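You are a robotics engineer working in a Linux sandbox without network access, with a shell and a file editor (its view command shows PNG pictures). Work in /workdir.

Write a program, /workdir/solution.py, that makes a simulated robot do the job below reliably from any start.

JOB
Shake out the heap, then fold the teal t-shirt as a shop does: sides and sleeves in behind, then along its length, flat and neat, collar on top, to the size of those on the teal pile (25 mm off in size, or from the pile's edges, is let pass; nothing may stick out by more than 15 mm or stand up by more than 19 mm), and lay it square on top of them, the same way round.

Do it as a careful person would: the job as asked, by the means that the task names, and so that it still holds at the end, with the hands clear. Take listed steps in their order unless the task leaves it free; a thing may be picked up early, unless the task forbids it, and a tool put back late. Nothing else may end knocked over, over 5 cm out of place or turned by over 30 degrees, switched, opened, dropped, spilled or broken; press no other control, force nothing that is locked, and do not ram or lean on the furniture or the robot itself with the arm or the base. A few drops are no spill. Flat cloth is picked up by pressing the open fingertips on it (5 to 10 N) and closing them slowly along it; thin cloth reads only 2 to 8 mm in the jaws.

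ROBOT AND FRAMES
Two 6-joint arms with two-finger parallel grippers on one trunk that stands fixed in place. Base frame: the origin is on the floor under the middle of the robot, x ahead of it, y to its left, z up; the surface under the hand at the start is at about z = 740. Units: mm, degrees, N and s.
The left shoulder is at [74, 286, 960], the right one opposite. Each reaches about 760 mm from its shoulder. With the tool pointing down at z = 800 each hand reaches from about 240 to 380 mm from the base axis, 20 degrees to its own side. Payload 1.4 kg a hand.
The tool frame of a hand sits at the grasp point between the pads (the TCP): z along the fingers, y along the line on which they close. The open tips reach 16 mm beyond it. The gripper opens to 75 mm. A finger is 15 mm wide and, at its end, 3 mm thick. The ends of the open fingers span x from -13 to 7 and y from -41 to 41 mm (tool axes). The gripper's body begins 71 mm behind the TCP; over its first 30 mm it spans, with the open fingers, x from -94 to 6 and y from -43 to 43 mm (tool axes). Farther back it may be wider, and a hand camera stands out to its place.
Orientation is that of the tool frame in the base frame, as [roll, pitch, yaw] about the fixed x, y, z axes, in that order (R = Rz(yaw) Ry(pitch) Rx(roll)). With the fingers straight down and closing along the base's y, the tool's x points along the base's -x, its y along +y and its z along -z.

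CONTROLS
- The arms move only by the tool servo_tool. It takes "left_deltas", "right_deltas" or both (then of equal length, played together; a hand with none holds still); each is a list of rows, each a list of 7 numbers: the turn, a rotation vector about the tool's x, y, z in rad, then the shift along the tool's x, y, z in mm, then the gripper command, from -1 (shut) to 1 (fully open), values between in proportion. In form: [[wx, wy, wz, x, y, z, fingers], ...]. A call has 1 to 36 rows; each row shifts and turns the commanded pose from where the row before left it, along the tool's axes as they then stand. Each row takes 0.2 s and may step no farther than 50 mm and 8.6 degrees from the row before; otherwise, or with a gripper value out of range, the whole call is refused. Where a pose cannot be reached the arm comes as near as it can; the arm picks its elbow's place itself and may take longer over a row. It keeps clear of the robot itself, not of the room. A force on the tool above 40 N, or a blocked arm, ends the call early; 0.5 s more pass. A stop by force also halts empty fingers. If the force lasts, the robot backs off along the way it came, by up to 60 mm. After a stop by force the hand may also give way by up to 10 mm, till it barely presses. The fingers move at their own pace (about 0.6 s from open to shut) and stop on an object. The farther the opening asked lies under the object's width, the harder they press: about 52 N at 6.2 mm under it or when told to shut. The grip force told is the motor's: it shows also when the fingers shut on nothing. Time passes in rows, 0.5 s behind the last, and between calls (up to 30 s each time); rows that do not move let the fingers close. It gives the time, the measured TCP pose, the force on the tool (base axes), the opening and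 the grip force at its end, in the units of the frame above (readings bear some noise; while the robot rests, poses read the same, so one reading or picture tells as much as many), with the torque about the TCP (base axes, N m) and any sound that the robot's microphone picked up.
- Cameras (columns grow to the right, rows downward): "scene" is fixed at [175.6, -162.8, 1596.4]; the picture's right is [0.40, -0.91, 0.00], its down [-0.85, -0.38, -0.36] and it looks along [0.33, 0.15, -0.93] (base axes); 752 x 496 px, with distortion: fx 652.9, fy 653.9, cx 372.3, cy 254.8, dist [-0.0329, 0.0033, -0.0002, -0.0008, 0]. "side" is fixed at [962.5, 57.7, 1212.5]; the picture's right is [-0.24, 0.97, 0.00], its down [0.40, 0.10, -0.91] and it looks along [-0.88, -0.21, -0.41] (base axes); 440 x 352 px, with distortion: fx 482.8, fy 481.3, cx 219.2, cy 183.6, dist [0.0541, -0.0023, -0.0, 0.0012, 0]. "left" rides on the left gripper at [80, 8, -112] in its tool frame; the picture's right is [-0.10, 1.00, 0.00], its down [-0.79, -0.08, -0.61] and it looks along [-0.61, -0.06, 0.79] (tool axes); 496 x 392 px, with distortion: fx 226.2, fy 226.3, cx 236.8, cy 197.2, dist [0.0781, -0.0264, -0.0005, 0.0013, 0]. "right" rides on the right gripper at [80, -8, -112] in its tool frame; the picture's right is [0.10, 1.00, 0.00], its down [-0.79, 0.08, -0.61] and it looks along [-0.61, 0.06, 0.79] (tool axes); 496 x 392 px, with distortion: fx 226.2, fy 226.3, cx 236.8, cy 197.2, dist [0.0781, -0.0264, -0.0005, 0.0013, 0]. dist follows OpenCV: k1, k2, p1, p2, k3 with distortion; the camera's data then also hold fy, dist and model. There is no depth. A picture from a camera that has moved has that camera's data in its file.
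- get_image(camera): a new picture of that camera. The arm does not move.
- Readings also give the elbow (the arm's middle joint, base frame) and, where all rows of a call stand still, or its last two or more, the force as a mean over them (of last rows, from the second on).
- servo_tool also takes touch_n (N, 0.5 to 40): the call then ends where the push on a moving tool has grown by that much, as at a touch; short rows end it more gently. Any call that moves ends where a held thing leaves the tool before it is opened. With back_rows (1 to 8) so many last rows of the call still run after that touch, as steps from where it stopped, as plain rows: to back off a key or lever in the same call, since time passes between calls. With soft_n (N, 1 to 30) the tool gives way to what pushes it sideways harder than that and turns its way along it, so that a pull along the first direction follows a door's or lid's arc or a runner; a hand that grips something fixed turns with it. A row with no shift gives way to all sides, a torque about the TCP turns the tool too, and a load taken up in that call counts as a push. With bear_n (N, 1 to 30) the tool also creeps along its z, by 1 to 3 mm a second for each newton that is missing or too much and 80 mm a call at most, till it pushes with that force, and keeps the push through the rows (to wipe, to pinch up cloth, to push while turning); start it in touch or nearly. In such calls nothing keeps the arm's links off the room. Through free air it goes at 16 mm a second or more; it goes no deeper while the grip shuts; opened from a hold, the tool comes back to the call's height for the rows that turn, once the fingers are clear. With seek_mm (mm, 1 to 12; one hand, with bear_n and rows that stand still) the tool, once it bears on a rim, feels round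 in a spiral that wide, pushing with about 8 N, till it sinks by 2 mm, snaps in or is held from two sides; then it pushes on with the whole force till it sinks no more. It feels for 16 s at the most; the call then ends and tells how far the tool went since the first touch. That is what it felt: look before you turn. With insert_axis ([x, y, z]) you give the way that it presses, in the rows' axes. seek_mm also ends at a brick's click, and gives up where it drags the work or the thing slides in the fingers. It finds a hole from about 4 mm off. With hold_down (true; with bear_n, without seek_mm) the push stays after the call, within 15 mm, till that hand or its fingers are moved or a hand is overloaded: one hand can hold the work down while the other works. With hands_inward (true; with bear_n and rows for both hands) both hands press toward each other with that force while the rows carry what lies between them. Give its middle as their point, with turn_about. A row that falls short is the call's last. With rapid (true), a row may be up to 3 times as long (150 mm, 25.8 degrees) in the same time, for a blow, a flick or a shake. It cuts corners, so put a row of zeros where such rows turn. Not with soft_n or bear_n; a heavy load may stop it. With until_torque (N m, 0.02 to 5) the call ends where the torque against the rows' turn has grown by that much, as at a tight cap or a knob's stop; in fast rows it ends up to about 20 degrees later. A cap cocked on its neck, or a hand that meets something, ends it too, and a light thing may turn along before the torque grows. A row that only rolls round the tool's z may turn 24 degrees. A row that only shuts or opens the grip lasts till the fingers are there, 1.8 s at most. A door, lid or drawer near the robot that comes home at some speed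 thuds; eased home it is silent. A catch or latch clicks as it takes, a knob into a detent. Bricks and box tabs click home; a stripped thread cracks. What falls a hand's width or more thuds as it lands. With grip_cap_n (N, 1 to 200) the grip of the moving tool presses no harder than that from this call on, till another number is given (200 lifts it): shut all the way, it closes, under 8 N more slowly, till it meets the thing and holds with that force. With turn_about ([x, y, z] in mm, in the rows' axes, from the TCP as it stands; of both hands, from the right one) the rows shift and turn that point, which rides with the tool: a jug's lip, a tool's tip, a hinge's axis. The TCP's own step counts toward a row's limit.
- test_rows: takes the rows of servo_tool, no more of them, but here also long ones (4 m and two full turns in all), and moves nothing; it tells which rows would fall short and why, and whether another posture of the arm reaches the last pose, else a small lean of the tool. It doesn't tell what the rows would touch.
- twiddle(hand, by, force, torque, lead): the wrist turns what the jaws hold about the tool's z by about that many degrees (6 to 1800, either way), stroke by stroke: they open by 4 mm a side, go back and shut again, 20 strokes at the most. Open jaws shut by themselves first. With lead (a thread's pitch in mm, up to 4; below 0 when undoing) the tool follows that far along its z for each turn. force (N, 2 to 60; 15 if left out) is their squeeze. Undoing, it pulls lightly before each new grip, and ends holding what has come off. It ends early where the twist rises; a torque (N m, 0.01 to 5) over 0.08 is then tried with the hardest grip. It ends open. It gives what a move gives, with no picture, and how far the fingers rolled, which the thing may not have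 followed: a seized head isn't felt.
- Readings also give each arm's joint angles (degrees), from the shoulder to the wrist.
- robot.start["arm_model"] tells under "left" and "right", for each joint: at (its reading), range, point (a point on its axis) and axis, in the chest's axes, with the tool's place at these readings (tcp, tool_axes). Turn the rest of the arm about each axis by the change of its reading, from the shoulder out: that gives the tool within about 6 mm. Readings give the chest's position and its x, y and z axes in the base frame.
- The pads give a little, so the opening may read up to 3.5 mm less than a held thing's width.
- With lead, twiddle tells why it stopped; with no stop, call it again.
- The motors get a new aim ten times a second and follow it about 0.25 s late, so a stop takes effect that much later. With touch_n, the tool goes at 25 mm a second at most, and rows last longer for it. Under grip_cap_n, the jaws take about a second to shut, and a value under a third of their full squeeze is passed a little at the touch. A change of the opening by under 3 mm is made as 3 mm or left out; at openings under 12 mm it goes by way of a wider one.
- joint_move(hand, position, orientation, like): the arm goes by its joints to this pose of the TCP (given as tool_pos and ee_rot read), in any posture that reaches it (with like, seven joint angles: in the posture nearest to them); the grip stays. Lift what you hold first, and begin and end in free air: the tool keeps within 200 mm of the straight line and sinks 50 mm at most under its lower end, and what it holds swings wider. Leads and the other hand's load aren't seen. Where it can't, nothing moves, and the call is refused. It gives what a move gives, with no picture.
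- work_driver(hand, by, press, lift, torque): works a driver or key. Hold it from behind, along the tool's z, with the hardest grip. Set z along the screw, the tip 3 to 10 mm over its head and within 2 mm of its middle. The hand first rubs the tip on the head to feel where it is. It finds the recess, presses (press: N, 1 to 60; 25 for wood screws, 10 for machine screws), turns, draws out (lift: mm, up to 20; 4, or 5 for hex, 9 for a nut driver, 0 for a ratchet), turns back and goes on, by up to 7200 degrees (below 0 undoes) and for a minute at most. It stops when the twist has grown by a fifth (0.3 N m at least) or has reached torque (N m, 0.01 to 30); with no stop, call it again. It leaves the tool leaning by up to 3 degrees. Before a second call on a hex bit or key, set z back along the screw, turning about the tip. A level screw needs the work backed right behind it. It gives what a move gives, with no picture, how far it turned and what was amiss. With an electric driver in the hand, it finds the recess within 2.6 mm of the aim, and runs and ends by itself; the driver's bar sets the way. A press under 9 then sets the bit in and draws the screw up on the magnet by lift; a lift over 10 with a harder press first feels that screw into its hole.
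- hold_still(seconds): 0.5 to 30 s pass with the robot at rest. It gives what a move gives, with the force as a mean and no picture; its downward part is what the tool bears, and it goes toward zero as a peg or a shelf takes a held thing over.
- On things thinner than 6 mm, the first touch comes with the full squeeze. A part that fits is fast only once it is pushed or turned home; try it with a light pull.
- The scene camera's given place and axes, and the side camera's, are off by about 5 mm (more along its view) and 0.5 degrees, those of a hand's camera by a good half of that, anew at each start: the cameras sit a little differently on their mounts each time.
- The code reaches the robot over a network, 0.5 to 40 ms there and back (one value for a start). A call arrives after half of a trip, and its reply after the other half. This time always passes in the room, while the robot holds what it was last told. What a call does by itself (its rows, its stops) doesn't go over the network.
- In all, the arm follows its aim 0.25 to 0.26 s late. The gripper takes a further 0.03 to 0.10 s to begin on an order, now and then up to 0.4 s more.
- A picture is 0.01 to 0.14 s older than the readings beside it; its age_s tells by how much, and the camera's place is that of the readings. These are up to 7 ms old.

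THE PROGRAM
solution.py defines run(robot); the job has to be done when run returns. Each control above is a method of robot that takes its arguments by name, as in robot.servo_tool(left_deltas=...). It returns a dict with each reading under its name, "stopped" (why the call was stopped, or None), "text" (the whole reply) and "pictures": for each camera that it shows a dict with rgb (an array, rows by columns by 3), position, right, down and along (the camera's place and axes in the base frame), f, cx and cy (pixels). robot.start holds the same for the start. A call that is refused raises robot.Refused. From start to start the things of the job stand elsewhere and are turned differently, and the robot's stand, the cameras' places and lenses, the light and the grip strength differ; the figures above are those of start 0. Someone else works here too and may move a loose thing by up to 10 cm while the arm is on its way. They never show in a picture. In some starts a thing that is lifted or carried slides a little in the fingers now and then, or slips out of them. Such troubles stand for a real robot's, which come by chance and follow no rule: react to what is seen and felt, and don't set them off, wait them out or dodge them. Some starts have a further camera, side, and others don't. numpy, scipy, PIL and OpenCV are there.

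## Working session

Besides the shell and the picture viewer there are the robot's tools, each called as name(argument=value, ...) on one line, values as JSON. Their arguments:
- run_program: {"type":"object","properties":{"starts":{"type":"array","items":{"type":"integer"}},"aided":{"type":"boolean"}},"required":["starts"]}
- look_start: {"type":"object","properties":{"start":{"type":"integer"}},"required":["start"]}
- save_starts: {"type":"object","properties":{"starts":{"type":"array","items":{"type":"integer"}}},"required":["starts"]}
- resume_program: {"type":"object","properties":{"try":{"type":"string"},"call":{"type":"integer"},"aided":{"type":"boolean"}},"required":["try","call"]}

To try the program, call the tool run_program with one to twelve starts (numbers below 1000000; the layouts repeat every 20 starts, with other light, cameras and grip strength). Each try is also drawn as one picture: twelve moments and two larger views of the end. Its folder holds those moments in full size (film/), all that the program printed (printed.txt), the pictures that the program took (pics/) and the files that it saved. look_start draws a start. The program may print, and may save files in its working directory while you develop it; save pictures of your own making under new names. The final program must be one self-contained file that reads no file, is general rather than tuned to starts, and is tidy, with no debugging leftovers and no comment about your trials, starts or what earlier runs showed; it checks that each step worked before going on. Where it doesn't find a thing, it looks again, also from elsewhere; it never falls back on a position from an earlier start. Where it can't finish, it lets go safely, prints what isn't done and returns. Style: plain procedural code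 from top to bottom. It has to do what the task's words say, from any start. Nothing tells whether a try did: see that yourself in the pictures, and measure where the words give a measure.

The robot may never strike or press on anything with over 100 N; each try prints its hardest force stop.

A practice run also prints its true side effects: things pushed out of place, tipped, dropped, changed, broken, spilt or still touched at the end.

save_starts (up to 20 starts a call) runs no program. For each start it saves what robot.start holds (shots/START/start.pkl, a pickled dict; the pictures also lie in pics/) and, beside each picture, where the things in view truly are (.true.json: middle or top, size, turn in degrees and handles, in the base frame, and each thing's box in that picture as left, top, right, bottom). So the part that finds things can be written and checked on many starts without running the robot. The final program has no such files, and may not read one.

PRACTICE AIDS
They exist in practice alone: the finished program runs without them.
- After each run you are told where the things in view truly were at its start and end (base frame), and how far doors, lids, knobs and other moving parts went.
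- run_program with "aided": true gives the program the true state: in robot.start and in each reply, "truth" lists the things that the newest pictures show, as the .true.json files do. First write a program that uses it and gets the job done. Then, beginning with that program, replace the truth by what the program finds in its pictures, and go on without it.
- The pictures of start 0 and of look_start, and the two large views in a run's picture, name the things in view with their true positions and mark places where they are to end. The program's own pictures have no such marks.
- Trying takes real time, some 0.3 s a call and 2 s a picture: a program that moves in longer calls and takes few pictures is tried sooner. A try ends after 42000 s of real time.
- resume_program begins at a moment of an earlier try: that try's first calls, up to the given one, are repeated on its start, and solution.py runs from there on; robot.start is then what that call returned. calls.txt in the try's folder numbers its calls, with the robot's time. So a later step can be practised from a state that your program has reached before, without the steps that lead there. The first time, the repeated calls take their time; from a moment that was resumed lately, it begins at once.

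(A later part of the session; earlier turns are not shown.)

```bash
cd /workdir; cat w/parts/b_see.py
```

```text
from a_motion import *
# ---------------------------------------------------------------- outlines on the table

TABLE_SIZE = (800.0, 1400.0)
BOARD_SIZE = (392.0, 322.0)
PILE_SIZE = (372.0, 286.0)
PILE_Z = TABLE_Z + 47
# Landmarks: their size, the layer of a picture that shows their edge, its height and its least step.
TABLE = {"table": (TABLE_SIZE, "light", TABLE_Z, 0.12)}
BOARD = {"board": (BOARD_SIZE, "wood", TABLE_Z + 5, 0.35)}

# The map of the table top: cell size, and the place of every cell.
CELL = 2.5
MAP_ORIGIN = np.array([50.0, -1000.0])
MAP_XY = MAP_ORIGIN + CELL * np.moveaxis(np.mgrid[:440, :640], 0, -1)


def rectangle(length, width):
    return np.array([(-1, -1), (1, -1), (1, 1), (-1, 1), (-1, -1)]) * (length / 2, width / 2)


def turned(points, degrees):
    c, s = unit(degrees)
    return np.asarray(points, float) @ np.array([[c, s], [-s, c]])


def placed(points, pose):
    """From a thing's own frame to the base frame; pose is x, y and turn."""
    return turned(points, pose[2]) + pose[:2]


def local(points, pose):
    return turned(np.asarray(points, float) - pose[:2], -pose[2])


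def inside(points, pose, size, margin=0):
    return (np.abs(local(points, pose)) < np.array(size) / 2 - margin).all(-1)


def beads(corners, spacing):
    """Points along a counter-clockwise line of corners, and their outward normals."""
    points, normals = [], []
    for a, b in zip(corners[:-1], corners[1:]):
        length = np.linalg.norm(b - a)
        count = max(1, round(length / spacing))
        points += [a + (b - a) * (k + 0.5) / count for k in range(count)]
        normals += [turned((b - a) / length, -90)] * count
    return np.array(points), np.array(normals)


def on_map(field, points):
    cells = (np.asarray(points, float) - MAP_ORIGIN) / CELL
    return ndimage.map_coordinates(np.asarray(field, np.float32), np.moveaxis(cells, -1, 0).reshape(2, -1),
                                   order=1).reshape(cells.shape[:-1])


def slopes_of(field, band):
    """The field's gradient on a map of half the size, smoothed over band mm; nan counts as no slope."""
    slopes = np.gradient(cv2.GaussianBlur(np.asarray(field, np.float32), (5, 5), 1)[::2, ::2])
    return np.array([cv2.GaussianBlur(np.nan_to_num(slope), (0, 0), band / CELL / 2) for slope in slopes])


def best_poses(slopes, points, normals, turns):
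    """For each turn, the place where a field falls off most across the outline; best first."""
    shape = (384, 480)
    spectra = np.fft.rfft2(slopes, shape)
    found = []
    for turn in turns:
        cells = np.round(turned(points, turn) / (2 * CELL)).astype(int) % shape
        kernel = np.zeros((2, *shape), np.float32)
        np.add.at(kernel, (slice(None), *cells.T), -turned(normals, turn).T)
        score = np.fft.irfft2((spectra * np.fft.rfft2(kernel).conj()).sum(0), shape)
        score = score[:slopes.shape[1], :slopes.shape[2]]
        cell = np.unravel_index(score.argmax(), score.shape)
        found.append((score[cell], np.array([*(MAP_ORIGIN + 2 * CELL * np.array(cell)), turn])))
    return [pose for _, pose in sorted(found, key=lambda item: -item[0])]


def edge_offsets(value_at, points, normals, reach, least):
    """How far along each normal the value falls most steeply; nan where it does not."""
    steps = np.arange(-reach - 4, reach + 4.01, 1.0)
    values = value_at(points[:, None] + normals[:, None] * steps[:, None])
    falls = ndimage.gaussian_filter1d(values[:, :-8] - values[:, 8:], 1.5, axis=1)
    best = np.nan_to_num(falls).argmax(1)
    sure = (falls[np.arange(len(best)), best] > least) & (best > 0) & (best < falls.shape[1] - 1)
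    return np.where(sure, steps[best + 4], np.nan)


def settle(field, points, normals, pose, reaches=(25, 12, 8)):
    """Draws an outline onto the field's edge; gives the pose and what is left at each point."""
    def offsets(reach):
        return edge_offsets(lambda p: on_map(field, p), placed(points, pose), turned(normals, pose[2]), reach, 0.3)

    pose = np.array(pose, float)
    for reach in reaches:
        off = offsets(reach)
        sure = np.isfinite(off)
        if sure.sum() < 5:
            break
        across = turned(normals[sure], pose[2])
        goal = placed(points[sure], pose) + across * off[sure, None]
        pose = pose + least_squares(
            lambda step: np.r_[((placed(points[sure], pose + step) - goal) * across).sum(1), 0.05 * step],
            np.zeros(3), loss="cauchy", f_scale=reach / 3).x
    return pose, offsets(30)


# ---------------------------------------------------------------- seeing

# Two postures of both arms; their four pictures cover the part of the table that is in reach.
VIEWS = ({"left": (2, 25, 79, 71, -43, -100), "right": (52, -2, 91, 74, -28, -106)},
         {"left": (-55, 3, 69, 79, 37, 110), "right": (-16, 24, 60, 82, -24, -110)})
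# Lower views, like the stances of the work, that serve to calibrate the arms: left x, y, heading, tilt.
NEAR_VIEWS = ((300, 300, 0, 0), (600, 300, 0, 30), (300, 200, 60, 0), (350, 330, -70, 0))
# What the shut gripper hides of its own camera's picture, in focal lengths from the centre.
GRIPPER_SHADOW = np.array([(-0.08, -0.22), (0.08, -0.22), (0.38, 0.22), (0.44, 0.41), (0.86, 0.45),
                           (0.86, 1.5), (-0.86, 1.5), (-0.86, 0.45), (-0.44, 0.41), (-0.38, 0.22)])
BEAM = (160.0, 440.0, 900.0)   # how far the robot's own beam reaches ahead, sideways and up

# How large each part of a camera's error is likely to be.
HAND_SPREAD = np.array([0.5, 0.5, 0.5, 3.5, 1.5, 3.5, 2.5, 2.5, 2.5, 0.3, 0.3, 0.3, 2, 2, 2.5])
SPREAD = {"left": HAND_SPREAD, "right": HAND_SPREAD, "scene": np.array([0.35, 0.35, 0.35, 3.5, 3.5, 3.5])}

world = {}   # the poses of the table, the board and the pile, as last seen


def prepare(picture, camera, joints=None):
    """Adds to a picture its brightness, tealness and woodness, and how far each pixel is from its rims."""
    rgb = picture["rgb"].astype(np.float32)
    clear = np.ones(rgb.shape[:2], np.uint8)
    if camera in HANDS:
        shadow = GRIPPER_SHADOW * picture["f"] + (picture["cx"], picture["cy"])
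        cv2.fillPoly(clear, [shadow.round().astype(np.int32)], 0)
    bright, spread = rgb.mean(2), np.ptp(rgb, axis=2)
    plain = (clear > 0) & (spread < 0.35 * bright)
    white = np.median(rgb[plain & (bright >= np.percentile(bright[plain], 60))], axis=0)
    red, green, blue = np.moveaxis(cv2.GaussianBlur(rgb / white, (0, 0), 0.6), -1, 0)
    light = np.log((red + green + blue) / 3 + 0.05)
    teal = np.clip((np.minimum(green, 1.15 * blue) - red) / (green + red + 0.08) / 0.27, 0, 1)
    return {**picture, "camera": camera, "joints": joints,
            "colour": np.dstack([red, green, blue]),
            "light": light, "teal": teal,
            "cloth": np.where((teal < 0.4) & (light < -1.1), np.float32("nan"), teal),
            "wood": np.clip((red - blue) / (red + blue + 0.15) / 0.27, 0, 1),
            "clear": cv2.distanceTransform(np.pad(clear, 1), cv2.DIST_L2, 3)[1:-1, 1:-1]}


def eye(picture, error=None):
    """True place and axes of the camera that took a picture."""
    camera = picture["camera"]
    error = errors[camera] if error is None else error
    place, axes = np.array(picture["position"]), np.array([picture["right"], picture["down"], picture["along"]]).T
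    if camera in HANDS:
        read_tool, read_axes = pose_for(camera, picture["joints"])
        true_tool, true_axes = true_pose(camera, picture["joints"], error)
        turn = true_axes @ read_axes.T
        place, axes = true_tool + turn @ (place - read_tool), turn @ axes
    return place + axes @ error[-3:], axes @ cv2.Rodrigues(np.radians(error[-6:-3]))[0]


def in_picture(picture, layer, points, z, error=None):
    """A layer of the picture at points of a level plane; nan where these are not in view."""
    place, axes = eye(picture, error)
    rays = (points - place[:2]) @ axes[:2] + (z - place[2]) * axes[2]
    x, y = np.moveaxis(np.clip(rays[..., :2] / np.maximum(rays[..., 2:], 1), -1.4, 1.4), -1, 0)
    k1, k2, p1, p2, k3 = picture["dist"]
    r2 = x * x + y * y
    scale = 1 + k1 * r2 + k2 * r2 ** 2 + k3 * r2 ** 3
    u = (picture["f"] * (x * scale + 2 * p1 * x * y + p2 * (r2 + 2 * x * x)) + picture["cx"]).astype(np.float32)
    v = (picture["fy"] * (y * scale + p1 * (r2 + 2 * y * y) + 2 * p2 * x * y) + picture["cy"]).astype(np.float32)
    passing = place[:2] + (points - place[:2]) * (place[2] - BEAM[2]) / (place[2] - z)
    hidden = (passing[..., 0] < BEAM[0]) & (np.abs(passing[..., 1]) < BEAM[1])
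    values = cv2.remap(picture[layer], u, v, cv2.INTER_LINEAR)
    values[hidden | (r2 > 1.95) | (cv2.remap(picture["clear"], u, v, cv2.INTER_LINEAR) < 2)] = np.nan
    return values


def chart(pictures, layer, z, past_pile=False):
    """Maps a layer at height z, each cell mostly from the picture that sees it best; nan where none does."""
    total, weights = 0, 0
    for picture in pictures:
        place, _ = eye(picture)
        slant = np.linalg.norm(MAP_XY - place[:2], axis=-1) / (place[2] - z)
        margin = np.nan_to_num(in_picture(picture, "clear", MAP_XY, z))
        values = in_picture(picture, layer, MAP_XY, z)
        weight = np.minimum(margin / 15, 1) ** 2 / (0.4 + slant ** 2) ** 4
        if past_pile:
            for height in (z, PILE_Z):
                passing = place[:2] + (MAP_XY - place[:2]) * (place[2] - height) / (place[2] - z)
                weight *= ~inside(passing, world["board"], BOARD_SIZE, -5)
        weight = (weight[..., None] if values.ndim == 3 else weight) * np.isfinite(values)
        total, weights = total + weight * np.nan_to_num(values), weights + weight
    return (total / np.where(weights > 1e-8, weights, np.nan)).astype(np.float32)


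def sightings(picture, landmarks, reach):
    """Rays to where a picture shows the landmarks' edges, with the points of the edges that they belong to."""
    place, axes = eye(picture)
    for name, (size, layer, z, least) in landmarks.items():
        points, normals = beads(rectangle(*size), 12)
        where, across = placed(points, world[name]), turned(normals, world[name][2])
        off = edge_offsets(lambda p: in_picture(picture, layer, p, z), where, across, reach, least)
        rays = np.c_[where + across * off[:, None], np.full(len(off), z)] - place
        pixel = np.maximum((rays ** 2).sum(1) / (place[2] - z) / 230, 1.2)
        shaded = (normals[:, 0] > 0.5) & (name == "table")   # the wall's shadow blurs the far edge
        sure = pixel < 9
        yield name, z, rays[sure] @ axes, points[sure], normals[sure], (pixel + 12 * shaded)[sure]


def align(pictures, landmarks, reaches, cameras=()):
    """Adjusts the landmarks' poses, and these cameras' errors, till all pictures agree on the landmarks' edges."""
    unknowns = {**{camera: errors[camera] for camera in cameras}, **{name: world[name] for name in landmarks}}
    state = np.concatenate(list(unknowns.values()))
    cuts = np.cumsum([len(value) for value in unknowns.values()])[:-1]
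    prior = np.diag(np.concatenate([SPREAD[camera] ** -2 for camera in cameras] + [np.zeros(3 * len(landmarks))]))

    def misfit(values):
        trial, terms = dict(zip(unknowns, np.split(values, cuts))), []
        for picture, edges in zip(pictures, seen):
            place, axes = eye(picture, trial.get(picture["camera"]))
            for name, z, rays, points, normals, pixel in edges:
                rays = rays @ axes.T
                hits = place[:2] + rays[:, :2] * (z - place[2]) / rays[:, 2:]
                terms.append(((local(hits, trial[name]) - points) * normals).sum(1) / pixel)
        return np.concatenate(terms)

    for reach in reaches:
        seen = [list(sightings(picture, landmarks, reach)) for picture in pictures]
        off = misfit(state)
        slopes = np.array([misfit(state + nudge) - off for nudge in 0.01 * np.eye(len(state))]).T / 0.01
        step = np.zeros(len(state))
        for tolerance in np.geomspace(reach / 3, max(0.5, reach / 12), 12):
            weighted = slopes.T * 0.3 / tolerance ** 2 / (1 + ((off + slopes @ step) / tolerance) ** 2)
            step = -np.linalg.solve(weighted @ slopes + prior + 1e-3 * np.eye(len(state)),
                                    weighted @ off + prior @ state)
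        state = state + step
        for name, value in zip(unknowns, np.split(state, cuts)):
            (errors if name in errors else world)[name] = value


def best_wrist(pictures, landmarks):
    """Tries all likely offsets of a wrist and gives those that show the landmarks' edges best."""
    trials = np.mgrid[-9:9.1:1, -4:4.1:1, -10:10.1:1.25].reshape(3, -1).T @ np.eye(3, len(HAND_SPREAD), 3)
    oddness = ((trials / HAND_SPREAD) ** 2).sum(1)
    trials, score = trials[oddness < 10], -oddness[oddness < 10] / 4
    for name, (size, layer, z, least) in landmarks.items():
        points, normals = beads(rectangle(*size), 25)
        where, across = placed(points, world[name]), turned(normals, world[name][2])
        line = where[:, None] + across[:, None] * np.array([-35, -12, 12])[:, None]
        for index, trial in enumerate(trials):
            for picture in pictures:
                deep, inside, outside = in_picture(picture, layer, line, z, trial).T
                score[index] += np.nansum(np.clip((inside - outside) / least, 0, 2) * (deep > outside))
    return trials[score.argmax()]


def calibrate(high, low):
    """Finds the table, the board, and how the arms and cameras truly stand against their readings."""
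    slopes = sum(slopes_of(in_picture(picture, "light", MAP_XY, TABLE_Z), 20) for picture in high)
    world["table"] = best_poses(slopes, *beads(rectangle(*TABLE_SIZE), 20), range(-30, 31, 2))[0]
    align(high, TABLE, (80, 60, 40, 20), errors)
    slopes = sum(slopes_of(in_picture(picture, "teal", MAP_XY, PILE_Z), 15) for picture in high)
    world["board"] = best_poses(slopes, *beads(rectangle(*PILE_SIZE), 10), range(-44, 45, 2))[0]
    align(high, TABLE | BOARD, (35, 20), errors)
    for hand in HANDS:
        errors[hand] = best_wrist([picture for picture in high if picture["camera"] == hand], TABLE | BOARD)
    align(high + low, TABLE | BOARD, (30, 25, 20, 12, 8, 6, 6), errors)


def find_board(pictures):
    wood = np.where(inside(MAP_XY, world["table"], TABLE_SIZE, -40), chart(pictures, "wood", TABLE_Z + 5), np.nan)
    world["board"] = best_poses(slopes_of(wood, 5), *beads(rectangle(*BOARD_SIZE), 10), range(-44, 45, 2))[0]
    align(pictures, BOARD, (15, 8, 6))


def take_picture(camera):
    joints = joints_for(camera, *aim[camera][:2]) if camera in HANDS else None
    return prepare(robot.get_image(camera=camera)["pictures"][camera], camera, joints)


def look(hands=HANDS):
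    """Pictures of the table from above, by the cameras of these empty hands."""
    pictures = []
    for view in VIEWS:
        sweep({hand: [view[hand]] for hand in hands}, grip=-1, rest=1)
        pictures += [take_picture(hand) for hand in hands]
    sweep({hand: [REST[hand]] for hand in hands})
    return pictures


def find_bearings():
    """Looks from above and from nearby, and calibrates by what is seen."""
    high, low = [take_picture("scene")] + look(), []
    for x, y, heading, tilt in NEAR_VIEWS:
        sweep({hand: [joints_for(hand, np.array([x, y * SIDE[hand], 940.0]), tool_axes(heading * SIDE[hand], tilt))]
               for hand in HANDS}, rest=1)
        low += [take_picture(hand) for hand in HANDS]
    sweep({hand: [REST[hand]] for hand in HANDS})
    calibrate(high, low)
```

```bash
cd /workdir; cat w/parts/c_hands.py
```

```text
from b_see import *
# ---------------------------------------------------------------- working with the fingertips

FINGER = 14.0   # from the grasp point to where cloth is held, along the fingers
SLANT = 0.55   # how far off square the board can be pushed
# The hand's camera, body and wrist: where they are on the tool, how far the robot's beam keeps them off, and their girth.
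BULKY_PARTS = (((80, 0, -112), (201, 490, 892), 30), ((-44, 0, -100), (252, 540, 1060), 55), ((-44, 0, -166), (0, 0, 0), 55))
SWIVELS, TILTS = np.meshgrid(np.arange(-90, 91, 5.0), np.arange(-51, 124, 3.0), indexing="ij")


def tip_of(hand, read=False):
    """Where the fingertips are told to be, or where they are read to be, corrected."""
    axes = Rotation.from_euler("xyz", readings[hand + "_ee_rot"], degrees=True).as_matrix()
    position, axes = true_pose(hand, joints_for(hand, *((measured(hand), axes) if read else aim[hand][:2])))
    return position + FINGER * axes[:, 2]


def stance(hand):
    """Heading and tilt of the tool, as it is told to be."""
    axes = true_pose(hand, joints_for(hand, *aim[hand][:2]))[1]
    heading = wrap(bearing(axes[:, :2] @ unit(90 + rolls[hand] * SIDE[hand])) - 90)
    return heading, np.degrees(np.arctan2(axes[:2, 2] @ unit(heading), -axes[2, 2]))


def clear_of_shelf(place, girth):
    """Furniture may stand a hand's width beyond the table's left end."""
    return local(place, world["table"])[..., 1] < TABLE_SIZE[1] / 2 + 60 - girth


def options(hand, tip, heading, firmness=1.0, lean=0, roll=0, finger=FINGER):
    """Joint angles and awkwardness of every stance that puts the fingertips here; inf where none does."""
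    axes = tool_axes(heading + SWIVELS, TILTS, -roll * SIDE[hand])
    joints = true_joints(hand, tip - finger * axes[..., 2], axes)
    room = np.minimum(joints - JOINT_LOW, JOINT_HIGH - joints)
    clear = room.min(-1) > 0
    for corner, gap in (((100, 0, -112), 22), ((0, 50, -75), -8), ((0, -50, -75), -8)):
        place = at_height(tip, max(tip[2], TABLE_Z + 6)) + axes @ np.subtract(corner, (0, 0, finger))
        clear &= place[..., 2] > gap + np.where(inside(place[..., :2], world["board"], PILE_SIZE, -15), PILE_Z, TABLE_Z)
    tool, axes = pose_for(hand, joints)
    clear &= reach(hand, (tool - axes @ (44.4, 0, 166.2))[..., :2]) > 80   # the wrist keeps off the turntable's axis
    elbow = shoulder(hand)[:2] + np.moveaxis((20 + 324 * unit(joints[..., 1])[1]) * unit(joints[..., 0]), 0, -1)
    clear &= clear_of_shelf(elbow, 50)
    for part, keep_out, girth in BULKY_PARTS:
        place = tool + axes @ part
        clear &= (np.abs(place) > keep_out).any(-1) & clear_of_shelf(place[..., :2], girth)
    cost = firmness * (SWIVELS / 20) ** 2 + ((TILTS - lean) / (12 if lean else 50)) ** 2
    cost += (np.maximum(0, 10 - room) ** 2).sum(-1) / 60
    return joints, np.where(clear, cost, np.inf)


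def awkwardness(hand, tip, heading=0.0, firmness=1.0, lean=0, roll=0):
    return options(hand, tip, heading, firmness, lean, roll)[1].min()


def postures(hand, tips, turns, firmness, lean, start=None):
    """The smoothest and least awkward joint angles along a path of the fingertips; turns are headings and rolls."""
    def change(swivel, tilt):
        return ((SWIVELS - swivel) / 5) ** 2 + ((TILTS - tilt) / 6) ** 2

    totals, choices = [], []
    total = np.zeros(SWIVELS.shape) if start is None else change(start[0] - turns[0][0], start[1])
    steps = -np.add.outer(np.arange(-3, 4) ** 2, (np.arange(-6, 7) / 2) ** 2)
    for tip, (heading, roll) in zip(tips, turns):
        joints, cost = options(hand, tip, heading, firmness, lean, roll)
        total = ndimage.grey_erosion(total, structure=steps, mode="nearest") + cost
        if not np.isfinite(total.min()):
            raise Trouble(f"the {hand} hand cannot reach {np.round(tip)}")
        totals.append(total)
        choices.append(joints)
    path, onward = [], 0
    for total, joints in zip(totals[::-1], choices[::-1]):
        best = np.unravel_index((total + onward).argmin(), total.shape)
        onward = change(SWIVELS[best], TILTS[best])
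        path.append(joints[best])
    return path[::-1]


def carry(paths, headings=None, pace=45, firmness=1.0, lean=0, rolled=()):
    """Moves the fingertips together along lines of points, turning evenly to the given headings and rolls."""
    rolled = rolls | dict(zip(HANDS, rolled))
    corners = {hand: np.array([tip_of(hand), *path], float) for hand, path in paths.items()}
    legs = np.max([np.linalg.norm(np.diff(points, axis=0), axis=1) for points in corners.values()], axis=0)
    turn = max(abs(heading - stance(hand)[0]) for hand, heading in headings.items()) if headings else 0
    counts = np.ceil(np.maximum(legs / pace, turn / 8 * legs / (legs.sum() + 1e-6))).clip(1).astype(int)
    routes = {}
    for hand, points in corners.items():
        tips = np.vstack([np.linspace(a, b, count + 1)[1:] for a, b, count in zip(points, points[1:], counts)])
        first = stance(hand)
        last = headings[hand] if headings else first[0], rolled[hand]
        routes[hand] = postures(hand, tips, np.linspace((first[0], rolls[hand]), last, len(tips) + 1)[1:], firmness, lean, first)
    rolls.update(rolled)
    sweep(routes, 140)


def shift(moves, grip=None, rows=1):
    """Small moves of the hands that leave their turn as it is."""
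    play({hand: [(aim[hand][0] + np.array(move) * k / rows, aim[hand][1]) for k in range(1, rows + 1)]
          for hand, move in moves.items()}, grip)


def ease_off(hands):
    """Takes the push off hands that press on the table, so that they do not spring aside when they rise."""
    shift({hand: measured(hand) - aim[hand][0] for hand in hands}, rows=2)


def retire(hands):
    """Takes empty hands up and back to where they rest."""
    routes = {}
    for hand in hands:
        joints = joints_for(hand, *aim[hand][:2])
        raised = joints - (0, 25, 0, 0, 0, 0) if aim[hand][0][2] < 1000 else joints
        routes[hand] = [raised, REST[hand]]
    sweep(routes)


def peek(hand, spot, offsets=(-90, 90)):
    """Pictures of the table before and behind a spot, by the camera of an empty hand."""
    pictures = []
    for offset in offsets:
        joints, cost = options(hand, at_height(np.add(spot, (offset, 0)), TABLE_Z), 0, 3, finger=320)
        sweep({hand: [joints[np.unravel_index(cost.argmin(), cost.shape)]]}, grip=-1, rest=1)
        pictures.append(take_picture(hand))
    return pictures


def hover(spots, headings, grip, firmness, lean=0, roll=0, height=18):
    """Brings open hands from above to just over their spots."""
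    routes = {}
    for hand, spot in spots.items():
        tips = [at_height(spot, TABLE_Z + height + above) for above in (152, 102, 52, 0)]
        routes[hand] = postures(hand, tips, [(headings[hand], roll)] * 4, firmness, lean)
        rolls[hand] = roll
    sweep({hand: route[:3] for hand, route in routes.items()}, grip=grip)
    sweep({hand: route[3:] for hand, route in routes.items()}, pace=30)


def press(spots, force=8):
    """Lowers the fingertips onto their spots till they bear on the table with about this force."""
    unloaded, give, paths = {}, {}, {}
    for hand, spot in spots.items():
        unloaded[hand] = readings[hand + "_contact_force"][2]
        # mm for each newton: the soft arm gives way upward and outward
        give[hand] = at_height(0.55 * unit(bearing(spot - shoulder(hand)[:2])), 1) * reach(hand, spot) ** 2 / 100000
        touch = aim[hand][0] + at_height(0.7 * (spot - tip_of(hand, read=True)[:2]).clip(-10, 10), TABLE_Z - 4 - tip_of(hand)[2])
        paths[hand] = [(place, aim[hand][1]) for place in ((aim[hand][0] + touch) / 2, touch, touch - 0.65 * force * give[hand])]
    play(paths)
    excess = {hand: np.clip(readings[hand + "_contact_force"][2] - unloaded[hand] - force, -4, 6) for hand in spots}
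    if max(map(abs, excess.values())) > 2:
        shift({hand: excess[hand] * give[hand] for hand in spots})


def pinch(spots, headings, opening=0.4, firmness=1.0, lean=0, least=1.0):
    """Presses the open fingertips on the cloth and shuts them across the heading, till they hold at least so many mm."""
    hover(spots, headings, opening, firmness, lean)
    for wider in (0.2, 0.4, 0.4):
        press(spots)
        shift(dict.fromkeys(spots, (0, 0, 0)), grip=-1)
        holding.update(hand for hand in spots if readings[hand + "_grip_width"] > least)
        spots = {hand: spot for hand, spot in spots.items() if hand not in holding}
        if not spots:
            return
        shift(dict.fromkeys(spots, (0, 0, 0)), grip=opening + wider)
        shift({hand: (0, 0, TABLE_Z + 25 - tip_of(hand)[2]) for hand in spots}, rows=3)
    raise Trouble("the fingers did not pick up the cloth")


def let_go(hands):
    """Opens the hands and draws them up."""
    holding.difference_update(hands)
    shift({hand: (0, 0, 0) for hand in hands}, grip=0.1)
    carry({hand: [at_height(tip_of(hand), max(tip_of(hand)[2] + 30, TABLE_Z + 200))] for hand in hands}, pace=40, firmness=0.3)


def gap():
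    return np.linalg.norm(tip_of("left", read=True) - tip_of("right", read=True))


def pull_taut():
    """Moves the hands apart till the cloth between them holds them back; gives its length."""
    across = tip_of("left") - tip_of("right")
    across /= np.linalg.norm(across)
    while gap() < 860:
        strain = np.linalg.norm(tip_of("left") - tip_of("right")) - gap()
        if strain > 30:
            return gap()
        carry({hand: [tip_of(hand) + (50 - strain) / 2 * SIDE[hand] * across] for hand in HANDS}, firmness=0.3)
    raise Trouble("the hands do not hold the same cloth")


def shake(hands, stroke, times=2):
    carry({hand: [tip_of(hand) + np.array(stroke) * out for out in (1, 1, 0, 0) * times] for hand in hands},
          pace=140, firmness=0.3)


def slide(hand, spot, poses, heading, opening):
    """Slides cloth through poses under the fingertips; the spot and the heading are in its own frame."""
    hover({hand: placed(spot, poses[0])}, {hand: poses[0][2] + heading}, opening, 3, height=35)
    carry({hand: [at_height(placed(spot, poses[0]), TABLE_Z - 7)]}, pace=15, firmness=3)
    spot = local(tip_of(hand, read=True)[:2], poses[0])
    carry({hand: [at_height(placed(spot, pose), TABLE_Z - 7) for pose in poses[1:]]}, {hand: poses[-1][2] + heading}, 32, 3)
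    shift({hand: at_height(placed(spot, poses[-1]) - tip_of(hand, read=True)[:2], 0)})
    ease_off([hand])
    carry({hand: [tip_of(hand) + z * UP for z in (50, 180)]})
    retire([hand])


def moved(pose, step):
    """A pose shifted along its own axes."""
    return np.array([*placed(step, pose), pose[2]])


def pivoted(pose, pivot, turn):
    """A pose swung about one of its own points till it has this turn."""
    return moved(np.array([*placed(pivot, pose), turn]), np.negative(pivot))


def push_line(board, goal):
    """Where a fingertip starts, meets the board's long edge and ends, to push it to the goal and turn it on the way."""
    ahead, aside = local(goal[:2], board)
    if abs(aside) < 20 < abs(ahead):   # lengthwise it can only be moved in a zigzag
        ahead, aside = ahead / 2, np.copysign(ahead / 2 / SLANT, -200 - board[1])
    side, turn = np.sign(aside), np.clip(np.radians(goal[2] - board[2]) / abs(aside), -0.0022, 0.0022)
    way = np.array([np.clip(ahead / abs(aside) + side * turn * BOARD_SIZE[1] / 2, -SLANT, SLANT), side])
    contact = -way * (BOARD_SIZE[1] / 2 + 3) + (BOARD_SIZE[1] / 2 * turn * aside / np.expm1(abs(aside) / 215), 0)
    for nearer in range(0, 201, 20):
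        line = placed(contact - (nearer, 0) + np.outer([-16, 0, min(abs(aside) + 16, 260 - nearer)], way), board)
        if awkwardness("right", at_height(line[0], TABLE_Z), board[2], 10) < 8:
            return line
    raise Trouble("the board's edge is out of reach")


def move_board(goal, good=lambda pose: False):
    """Pushes the board towards a goal with the right hand's shut fingers till it is seen in a good place."""
    for _ in range(9):
        board = world["board"]
        if good(board) or np.abs(local(goal[:2], board)).max() <= 20:
            return
        print('board', board, 'goal', goal)
        start, contact, end = push_line(board, goal)
        hover({"right": start}, {"right": board[2]}, -1, 10)
        carry({"right": [at_height(point, TABLE_Z + 1) for point in (start, end)]}, {"right": board[2]}, 15, 10)
        clear = end + start - contact
        carry({"right": [at_height(clear, TABLE_Z + 10), at_height(clear, TABLE_Z + 190)]}, firmness=3)
        retire(["right"])
        find_board(look())
    raise Trouble("the board would not slide to its place")
```

```bash
cd /workdir; sed -n 1,270p w/parts/d_shirt.py
```

```text
from c_hands import *
# ---------------------------------------------------------------- finding the shirt

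# The shirt's own frame starts in the middle of its hem; x runs across it, and the collar lies towards -y.
HALF_OUTLINE = -np.array([(231, 0), (238, 395), (283, 377), (357, 482), (323, 532), (213, 607),
                          (93, 657), (78, 673), (50, 658), (20, 652)], float)
OUTLINE = np.vstack([HALF_OUTLINE, HALF_OUTLINE[::-1] * (-1, 1), HALF_OUTLINE[:1]])
CUFF = HALF_OUTLINE[3]   # the near sleeve's outermost tip
FOLD = 139.0   # from the middle to a side fold
SHOULDER, NECK, COLLAR = -637.0, -652.0, -673.0   # where the shirt ends: at a side fold, in the middle, and at most
BOTH_LAYERS = 2.7   # the jaws read more than this when they hold front and back together


def largest_patch(field):
    labels, count = ndimage.label(ndimage.binary_opening(field > 0.5, iterations=2))
    sizes = np.bincount(labels.ravel())[1:]
    if not count or sizes.max() * CELL ** 2 < 1500:
        raise Trouble("the shirt is not in sight")
    return ndimage.binary_fill_holes(ndimage.binary_dilation(labels == 1 + sizes.argmax(), iterations=3, mask=field > 0.5))


def cloth_on_table(pictures, z=TABLE_Z + 3):
    """A map that is 1 on the shirt, 0 on the bare table and nan where neither is seen; and the shirt's cells."""
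    field = chart(pictures, "cloth", z, past_pile=True)
    shirt = largest_patch(field)
    return np.where(shirt, np.fmax(field, ndimage.binary_erosion(shirt, iterations=2)), field), shirt


def heap_on_table():
    """The cells that the shirt covers in every view, so that its height adds nothing to its outline."""
    pictures = look()
    views = [in_picture(picture, "cloth", MAP_XY, TABLE_Z + 6) for picture in pictures]
    views.append(np.where(np.abs(MAP_XY[..., 1] + 40) < 240,
                          in_picture(take_picture("scene"), "cloth", MAP_XY, TABLE_Z + 6), np.nan))
    return largest_patch(np.where(inside(MAP_XY, world["board"], BOARD_SIZE, -10), 0, np.fmin.reduce(views)))


def outermost_tip(shirt, origin):
    """The shirt's tip that is farthest from origin: where to pinch it, and the way that it points."""
    points = MAP_XY[shirt]
    tip = points[np.linalg.norm(points - origin, axis=1).argmax()]
    direction = bearing(tip - points[np.linalg.norm(points - tip, axis=1) < 60].mean(0))
    tip = points[np.linalg.norm(points - tip, axis=1) < 25].mean(0)
    return tip, direction


def piece(wanted):
    points, normals = beads(OUTLINE, 8)
    keep = wanted(*points.T)
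    return points[keep], normals[keep]


# Pieces of the outline on the side that is nearer to the robot.
HEM_PIECE = piece(lambda x, y: (x < 20) & (y > -220))
SHOULDER_PIECE = piece(lambda x, y: (x < 85) & (y < -590))
NECK_PIECE = piece(lambda x, y: (x > -120) & (y < -610))
# The chest with one sleeve, by how it is turned when the shirt is laid out from the other sleeve and the hem.
CHEST_PIECES = {-46: piece(lambda x, y: (x < 90) & (y < -300)), -134: piece(lambda x, y: (x > -90) & (y < -300))}
# The two ends of the shirt once its sides are folded in.
CHEST_END = tuple(map(np.vstack, zip(piece(lambda x, y: (np.abs(x) < FOLD) & (y < -600)),
                                     beads(np.array([(-FOLD, -450), (-FOLD, SHOULDER)]), 8),
                                     beads(np.array([(FOLD, SHOULDER), (FOLD, -450)]), 8))))
HEM_END = beads(np.array([(FOLD, -170), (FOLD, 0), (-FOLD, 0), (-FOLD, -170)]), 8)
PAST_HEM = 68.0   # how far beyond the hem the shoulders are laid


def fit(field, outline, pose, tolerance=5):
    """Settles a piece of the outline on the map; gives its pose and the share of it that fits."""
    pose, off = settle(field, *outline, pose)
    return pose, np.mean(np.abs(off) < tolerance)


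def search(field, outline, turns, tolerance=5):
    poses = best_poses(slopes_of(field, tolerance + 1), *outline, turns)
    return max((fit(field, outline, pose, tolerance) for pose in poses[:5]), key=lambda found: found[1])


def edge_at(field, pose, start, end, reach=45):
    """How far the cloth's edge lies outside of a line in the frame of pose; outside is on the line's right."""
    points, normals = beads(np.array([start, end], float), 8)
    off = edge_offsets(lambda p: on_map(field, p), placed(points, pose), turned(normals, pose[2]), reach, 0.3)
    if np.isfinite(off).mean() < 0.3:
        raise Trouble("an edge of the shirt is not where it should be")
    return np.nanmedian(off)


def shows_print(pictures, pose):
    chest = placed(np.mgrid[-70:71:5, -530:-420:5].reshape(2, -1).T, pose)
    share = np.mean(on_map(chart(pictures, "teal", TABLE_Z + 3), chest) < 0.4)
    print("print", share)
    return share > 0.025


# ---------------------------------------------------------------- room on the table

def on_table(points, margin):
    return inside(points, world["table"], TABLE_SIZE, margin).all()


def choose_bed():
    """Where the shirt is to lie once its sides are folded: collar to the right, on the table and in reach."""
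    return np.array([445.0, max(y for y in range(100, 291, 5) if y == 100 or on_table((790, y), 0)), 0.0])


def board_places(side, turn):
    """Places on the table to which the board can be pushed from where it belongs, the nearest first."""
    for distance in range(0, 520, 10):
        for slant in sorted(np.linspace(-0.9, 0.9, 9) * SLANT, key=abs):
            pose = np.array([*placed(distance * np.array([slant, side]), world["home"]), turn])
            if on_table(placed(rectangle(*BOARD_SIZE), pose), -70):
                yield pose


def make_room():
    """Slides the board to the right till it is clear of the bed, but still in reach."""
    def effort(pose):
        return reach("right", placed((0, -BOARD_SIZE[1] / 2), pose)).clip(570) + 0.3 * np.linalg.norm(pose - world["home"])

    def room(pose):
        return COLLAR - local(placed(rectangle(*BOARD_SIZE), pose), world["bed"])[:, 1].max()

    goal = min((pose for pose in board_places(-1, world["bed"][2]) if room(pose) > 55), key=effort)
    print("room", goal, reach("right", placed((0, -BOARD_SIZE[1] / 2), goal)))
    move_board(goal, lambda pose: room(pose) > 28)


# ---------------------------------------------------------------- from a heap to a flat shirt

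def across(direction, hand, spot):
    """The heading at which the jaws shut along a direction."""
    outward = bearing(spot - shoulder(hand)[:2]) / 2
    return outward + wrap(2 * (direction + 90 - outward)) / 2


def pinch_tip(hand, shirt, origin):
    spot, direction = outermost_tip(shirt, origin)
    pinch({hand: spot}, {hand: across(direction, hand, spot)})


def raised(hand, height):
    return at_height(tip_of(hand), max(tip_of(hand)[2], TABLE_Z + height))


def hold_up(middle, length, height, rolled=(0, 0)):
    """Raises the cloth between the hands, level and taut; gives its length."""
    carry({hand: [raised(hand, 90), (450, middle + SIDE[hand] * length / 2, TABLE_Z + height)] for hand in HANDS},
          dict.fromkeys(HANDS, 0), 60, 0.3, rolled=rolled)
    return pull_taut()


def take_heap():
    """Takes the shirt by its outermost tip, with the right hand if that reaches it."""
    shirt = heap_on_table()
    middle = MAP_XY[shirt].mean(0)
    shirt &= np.minimum(reach("left", MAP_XY), reach("right", MAP_XY)) < 680
    shirt &= inside(MAP_XY, world["table"], TABLE_SIZE, 15) & (MAP_XY[..., 0] > 250)
    spot, _ = outermost_tip(shirt, middle)
    pinch_tip("right" if reach("right", spot) < max(650, reach("left", spot)) else "left", shirt, middle)


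def hand_over():
    """The left hand trails the shirt to the right, where the right hand takes the same tip."""
    retire(["right"])
    carry({"left": [raised("left", 160), (420, 170, 1400), (420, 140, 1100), (420, -150, TABLE_Z + 50),
                    (420, -200, TABLE_Z + 15)]}, {"left": -45}, 60, 0.1)
    let_go(["left"])
    retire(["left"])
    pinch_tip("right", heap_on_table(), (420, 370))


def shake_out(middle):
    """Shakes the shirt from the right hand, and takes the trailing corner with the left; gives their distance."""
    for z in (1390, 1180):
        retire(["left"])
        carry({"right": [raised("right", 160), (400, -60, 1300), (380, -100, 1530)]}, {"right": 35}, 60, 0.1)
        shake(["right"], (-20, 105, -15))
        carry({"right": [(390, -180, z + 100), (410, -330, z), (430, -450, z - 170)]}, {"right": -10}, 45, 0.1)
        trail = np.where(MAP_XY[..., 1] > -280, chart(peek("left", (405, -40)), "cloth", TABLE_Z + 3), 0)
        if (trail > 0.5).sum() * CELL ** 2 > 3000:
            pinch_tip("left", largest_patch(trail), (430, -640))
            return hold_up(middle, min(gap(), 630), 550)
    raise Trouble("the shirt does not hang down from the hand")


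def lay_away(middle, length, start, far, height):
    """Sweeps the shirt between the hands away over the table, so fast that what hangs down trails and lands flat."""
    def first_in_reach(choices, z):
        x = next((x for x in choices if all(awkwardness(hand, np.array([x, lanes[hand], TABLE_Z + z]), 0, 0.3, roll=rolls[hand]) < 8
                                            for hand in HANDS)), choices[-1])
        print("lay", x, z, length)
        return x, TABLE_Z + z

    lanes = {hand: middle + SIDE[hand] * (length + 16) / 2 for hand in HANDS}
    ends = np.array([first_in_reach(range(290, 450, 10), start), first_in_reach(range(far, 700, -5), height)])
    for shares, pace in (((0,), 40), ((0, 0, 0.17, 0.34, 0.51, 0.66, 0.78, 0.87, 0.93, 0.97, 1), 140)):
        way = ends[0] + np.outer(shares, ends[1] - ends[0])
        carry({hand: [(x, lanes[hand], z) for x, z in way] for hand in HANDS}, dict.fromkeys(HANDS, 0), pace, 0.3)


def take_shoulders():
    """Regrips till the hands hold a sleeve and the opposite corner, lays the chest out, and takes it by the shoulders."""
    middle = max(y for y in range(-200, 31, 5) if on_table((740, y + 375), 0))
    for attempt in range(10):
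        if "right" not in holding:
            hand_over()
        length = shake_out(middle)
        print("diagonal", length)
        if length < 722:   # not yet a sleeve and the opposite corner
            let_go(["left" if length > 600 and attempt % 2 == 0 else "right"])
            continue
        shake(HANDS, (-130, 0, 0))
        lay_away(middle, length, 490, 725, 75)
        let_go(["right"])
        field, _ = cloth_on_table(peek("right", (410, middle - 130)))
        for turn, outline in CHEST_PIECES.items():
            pose, share = search(field, outline, range(turn - 15, turn + 16, 3), 14)
            print("sleeve", pose, share)
            if share > 0.55 and abs(pose[2] - turn) < 12:
                let_go(["left"])
                retire(HANDS)
                neck, _ = fit(field, NECK_PIECE, pose)
                print("neck", neck, _, placed((FOLD, SHOULDER), neck) - placed((FOLD, SHOULDER), pose))
                pinch({"left": placed((-206, -595), pose), "right": placed((FOLD + 8, SHOULDER + 17), neck)},
                      {"left": max(turn, -108), "right": turn + 154}, 0.35, 2)
                return
    raise Trouble("the shirt would not open")


def take_one_side():
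    """Shakes the shirt by its shoulders, so that front and back hang true, and takes the hem below the right hand."""
    middle = world["bed"][1] - 230
    width = hold_up(middle, 320, 690, (-70, -55))
    print("shoulders", width)
    shake(HANDS, (-110, 0, 0))
    devrun.snap()
    lay_away(middle, width, 660, 820, 220)
    carry({"left": [(780, middle + 40, TABLE_Z + 90)], "right": [(780, middle - 300, TABLE_Z + 150)]}, pace=50, firmness=0.3)
    let_go(["left"])
    devrun.snap()
    _, shirt = cloth_on_table(peek("left", (390, middle - 90)))
    corner = outermost(shirt, np.zeros(3), (-1, -1), (200, middle - 330), (560, middle))
    y = min(corner[1] + 88, middle - width / 2 + 50)
    edge = outermost(shirt, np.zeros(3), (-1, 0), (200, y - 8), (560, y + 8))
    print("corner", corner, edge, middle - width / 2)
    pinch({"left": edge + (22, 0)}, {"left": -12}, 0.35, 2, least=BOTH_LAYERS)
    spread_out((-65, 108))   # the right hand rolls the long way round, as the shirt has turned over since it took hold


# ---------------------------------------------------------------- folding

def spread_out(rolled):
    """Lifts the shirt by the two ends of a side's fold line, so that this side drops, and lays it out with that on top."""
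    middle = world["bed"][1] + SHOULDER / 2
    length = hold_up(middle, 570, 580, rolled)
    print("side", length)
    shake(HANDS, (-110, 0, 0))
    devrun.snap()
    lay_away(middle, length, 540, 795, 45)
    devrun.snap()
    let_go(HANDS)
    retire(HANDS)


def outermost(shirt, pose, way, low, high):
    """The shirt's last point in one direction, within a box; all in the frame of pose."""
    points = local(MAP_XY[shirt], pose)
    points = points[((points > low) & (points < high)).all(1)]
    if not len(points):
        raise Trouble("the shirt does not lie spread out")
    return points[points @ way > (points @ way).max() - 4].mean(0)
```

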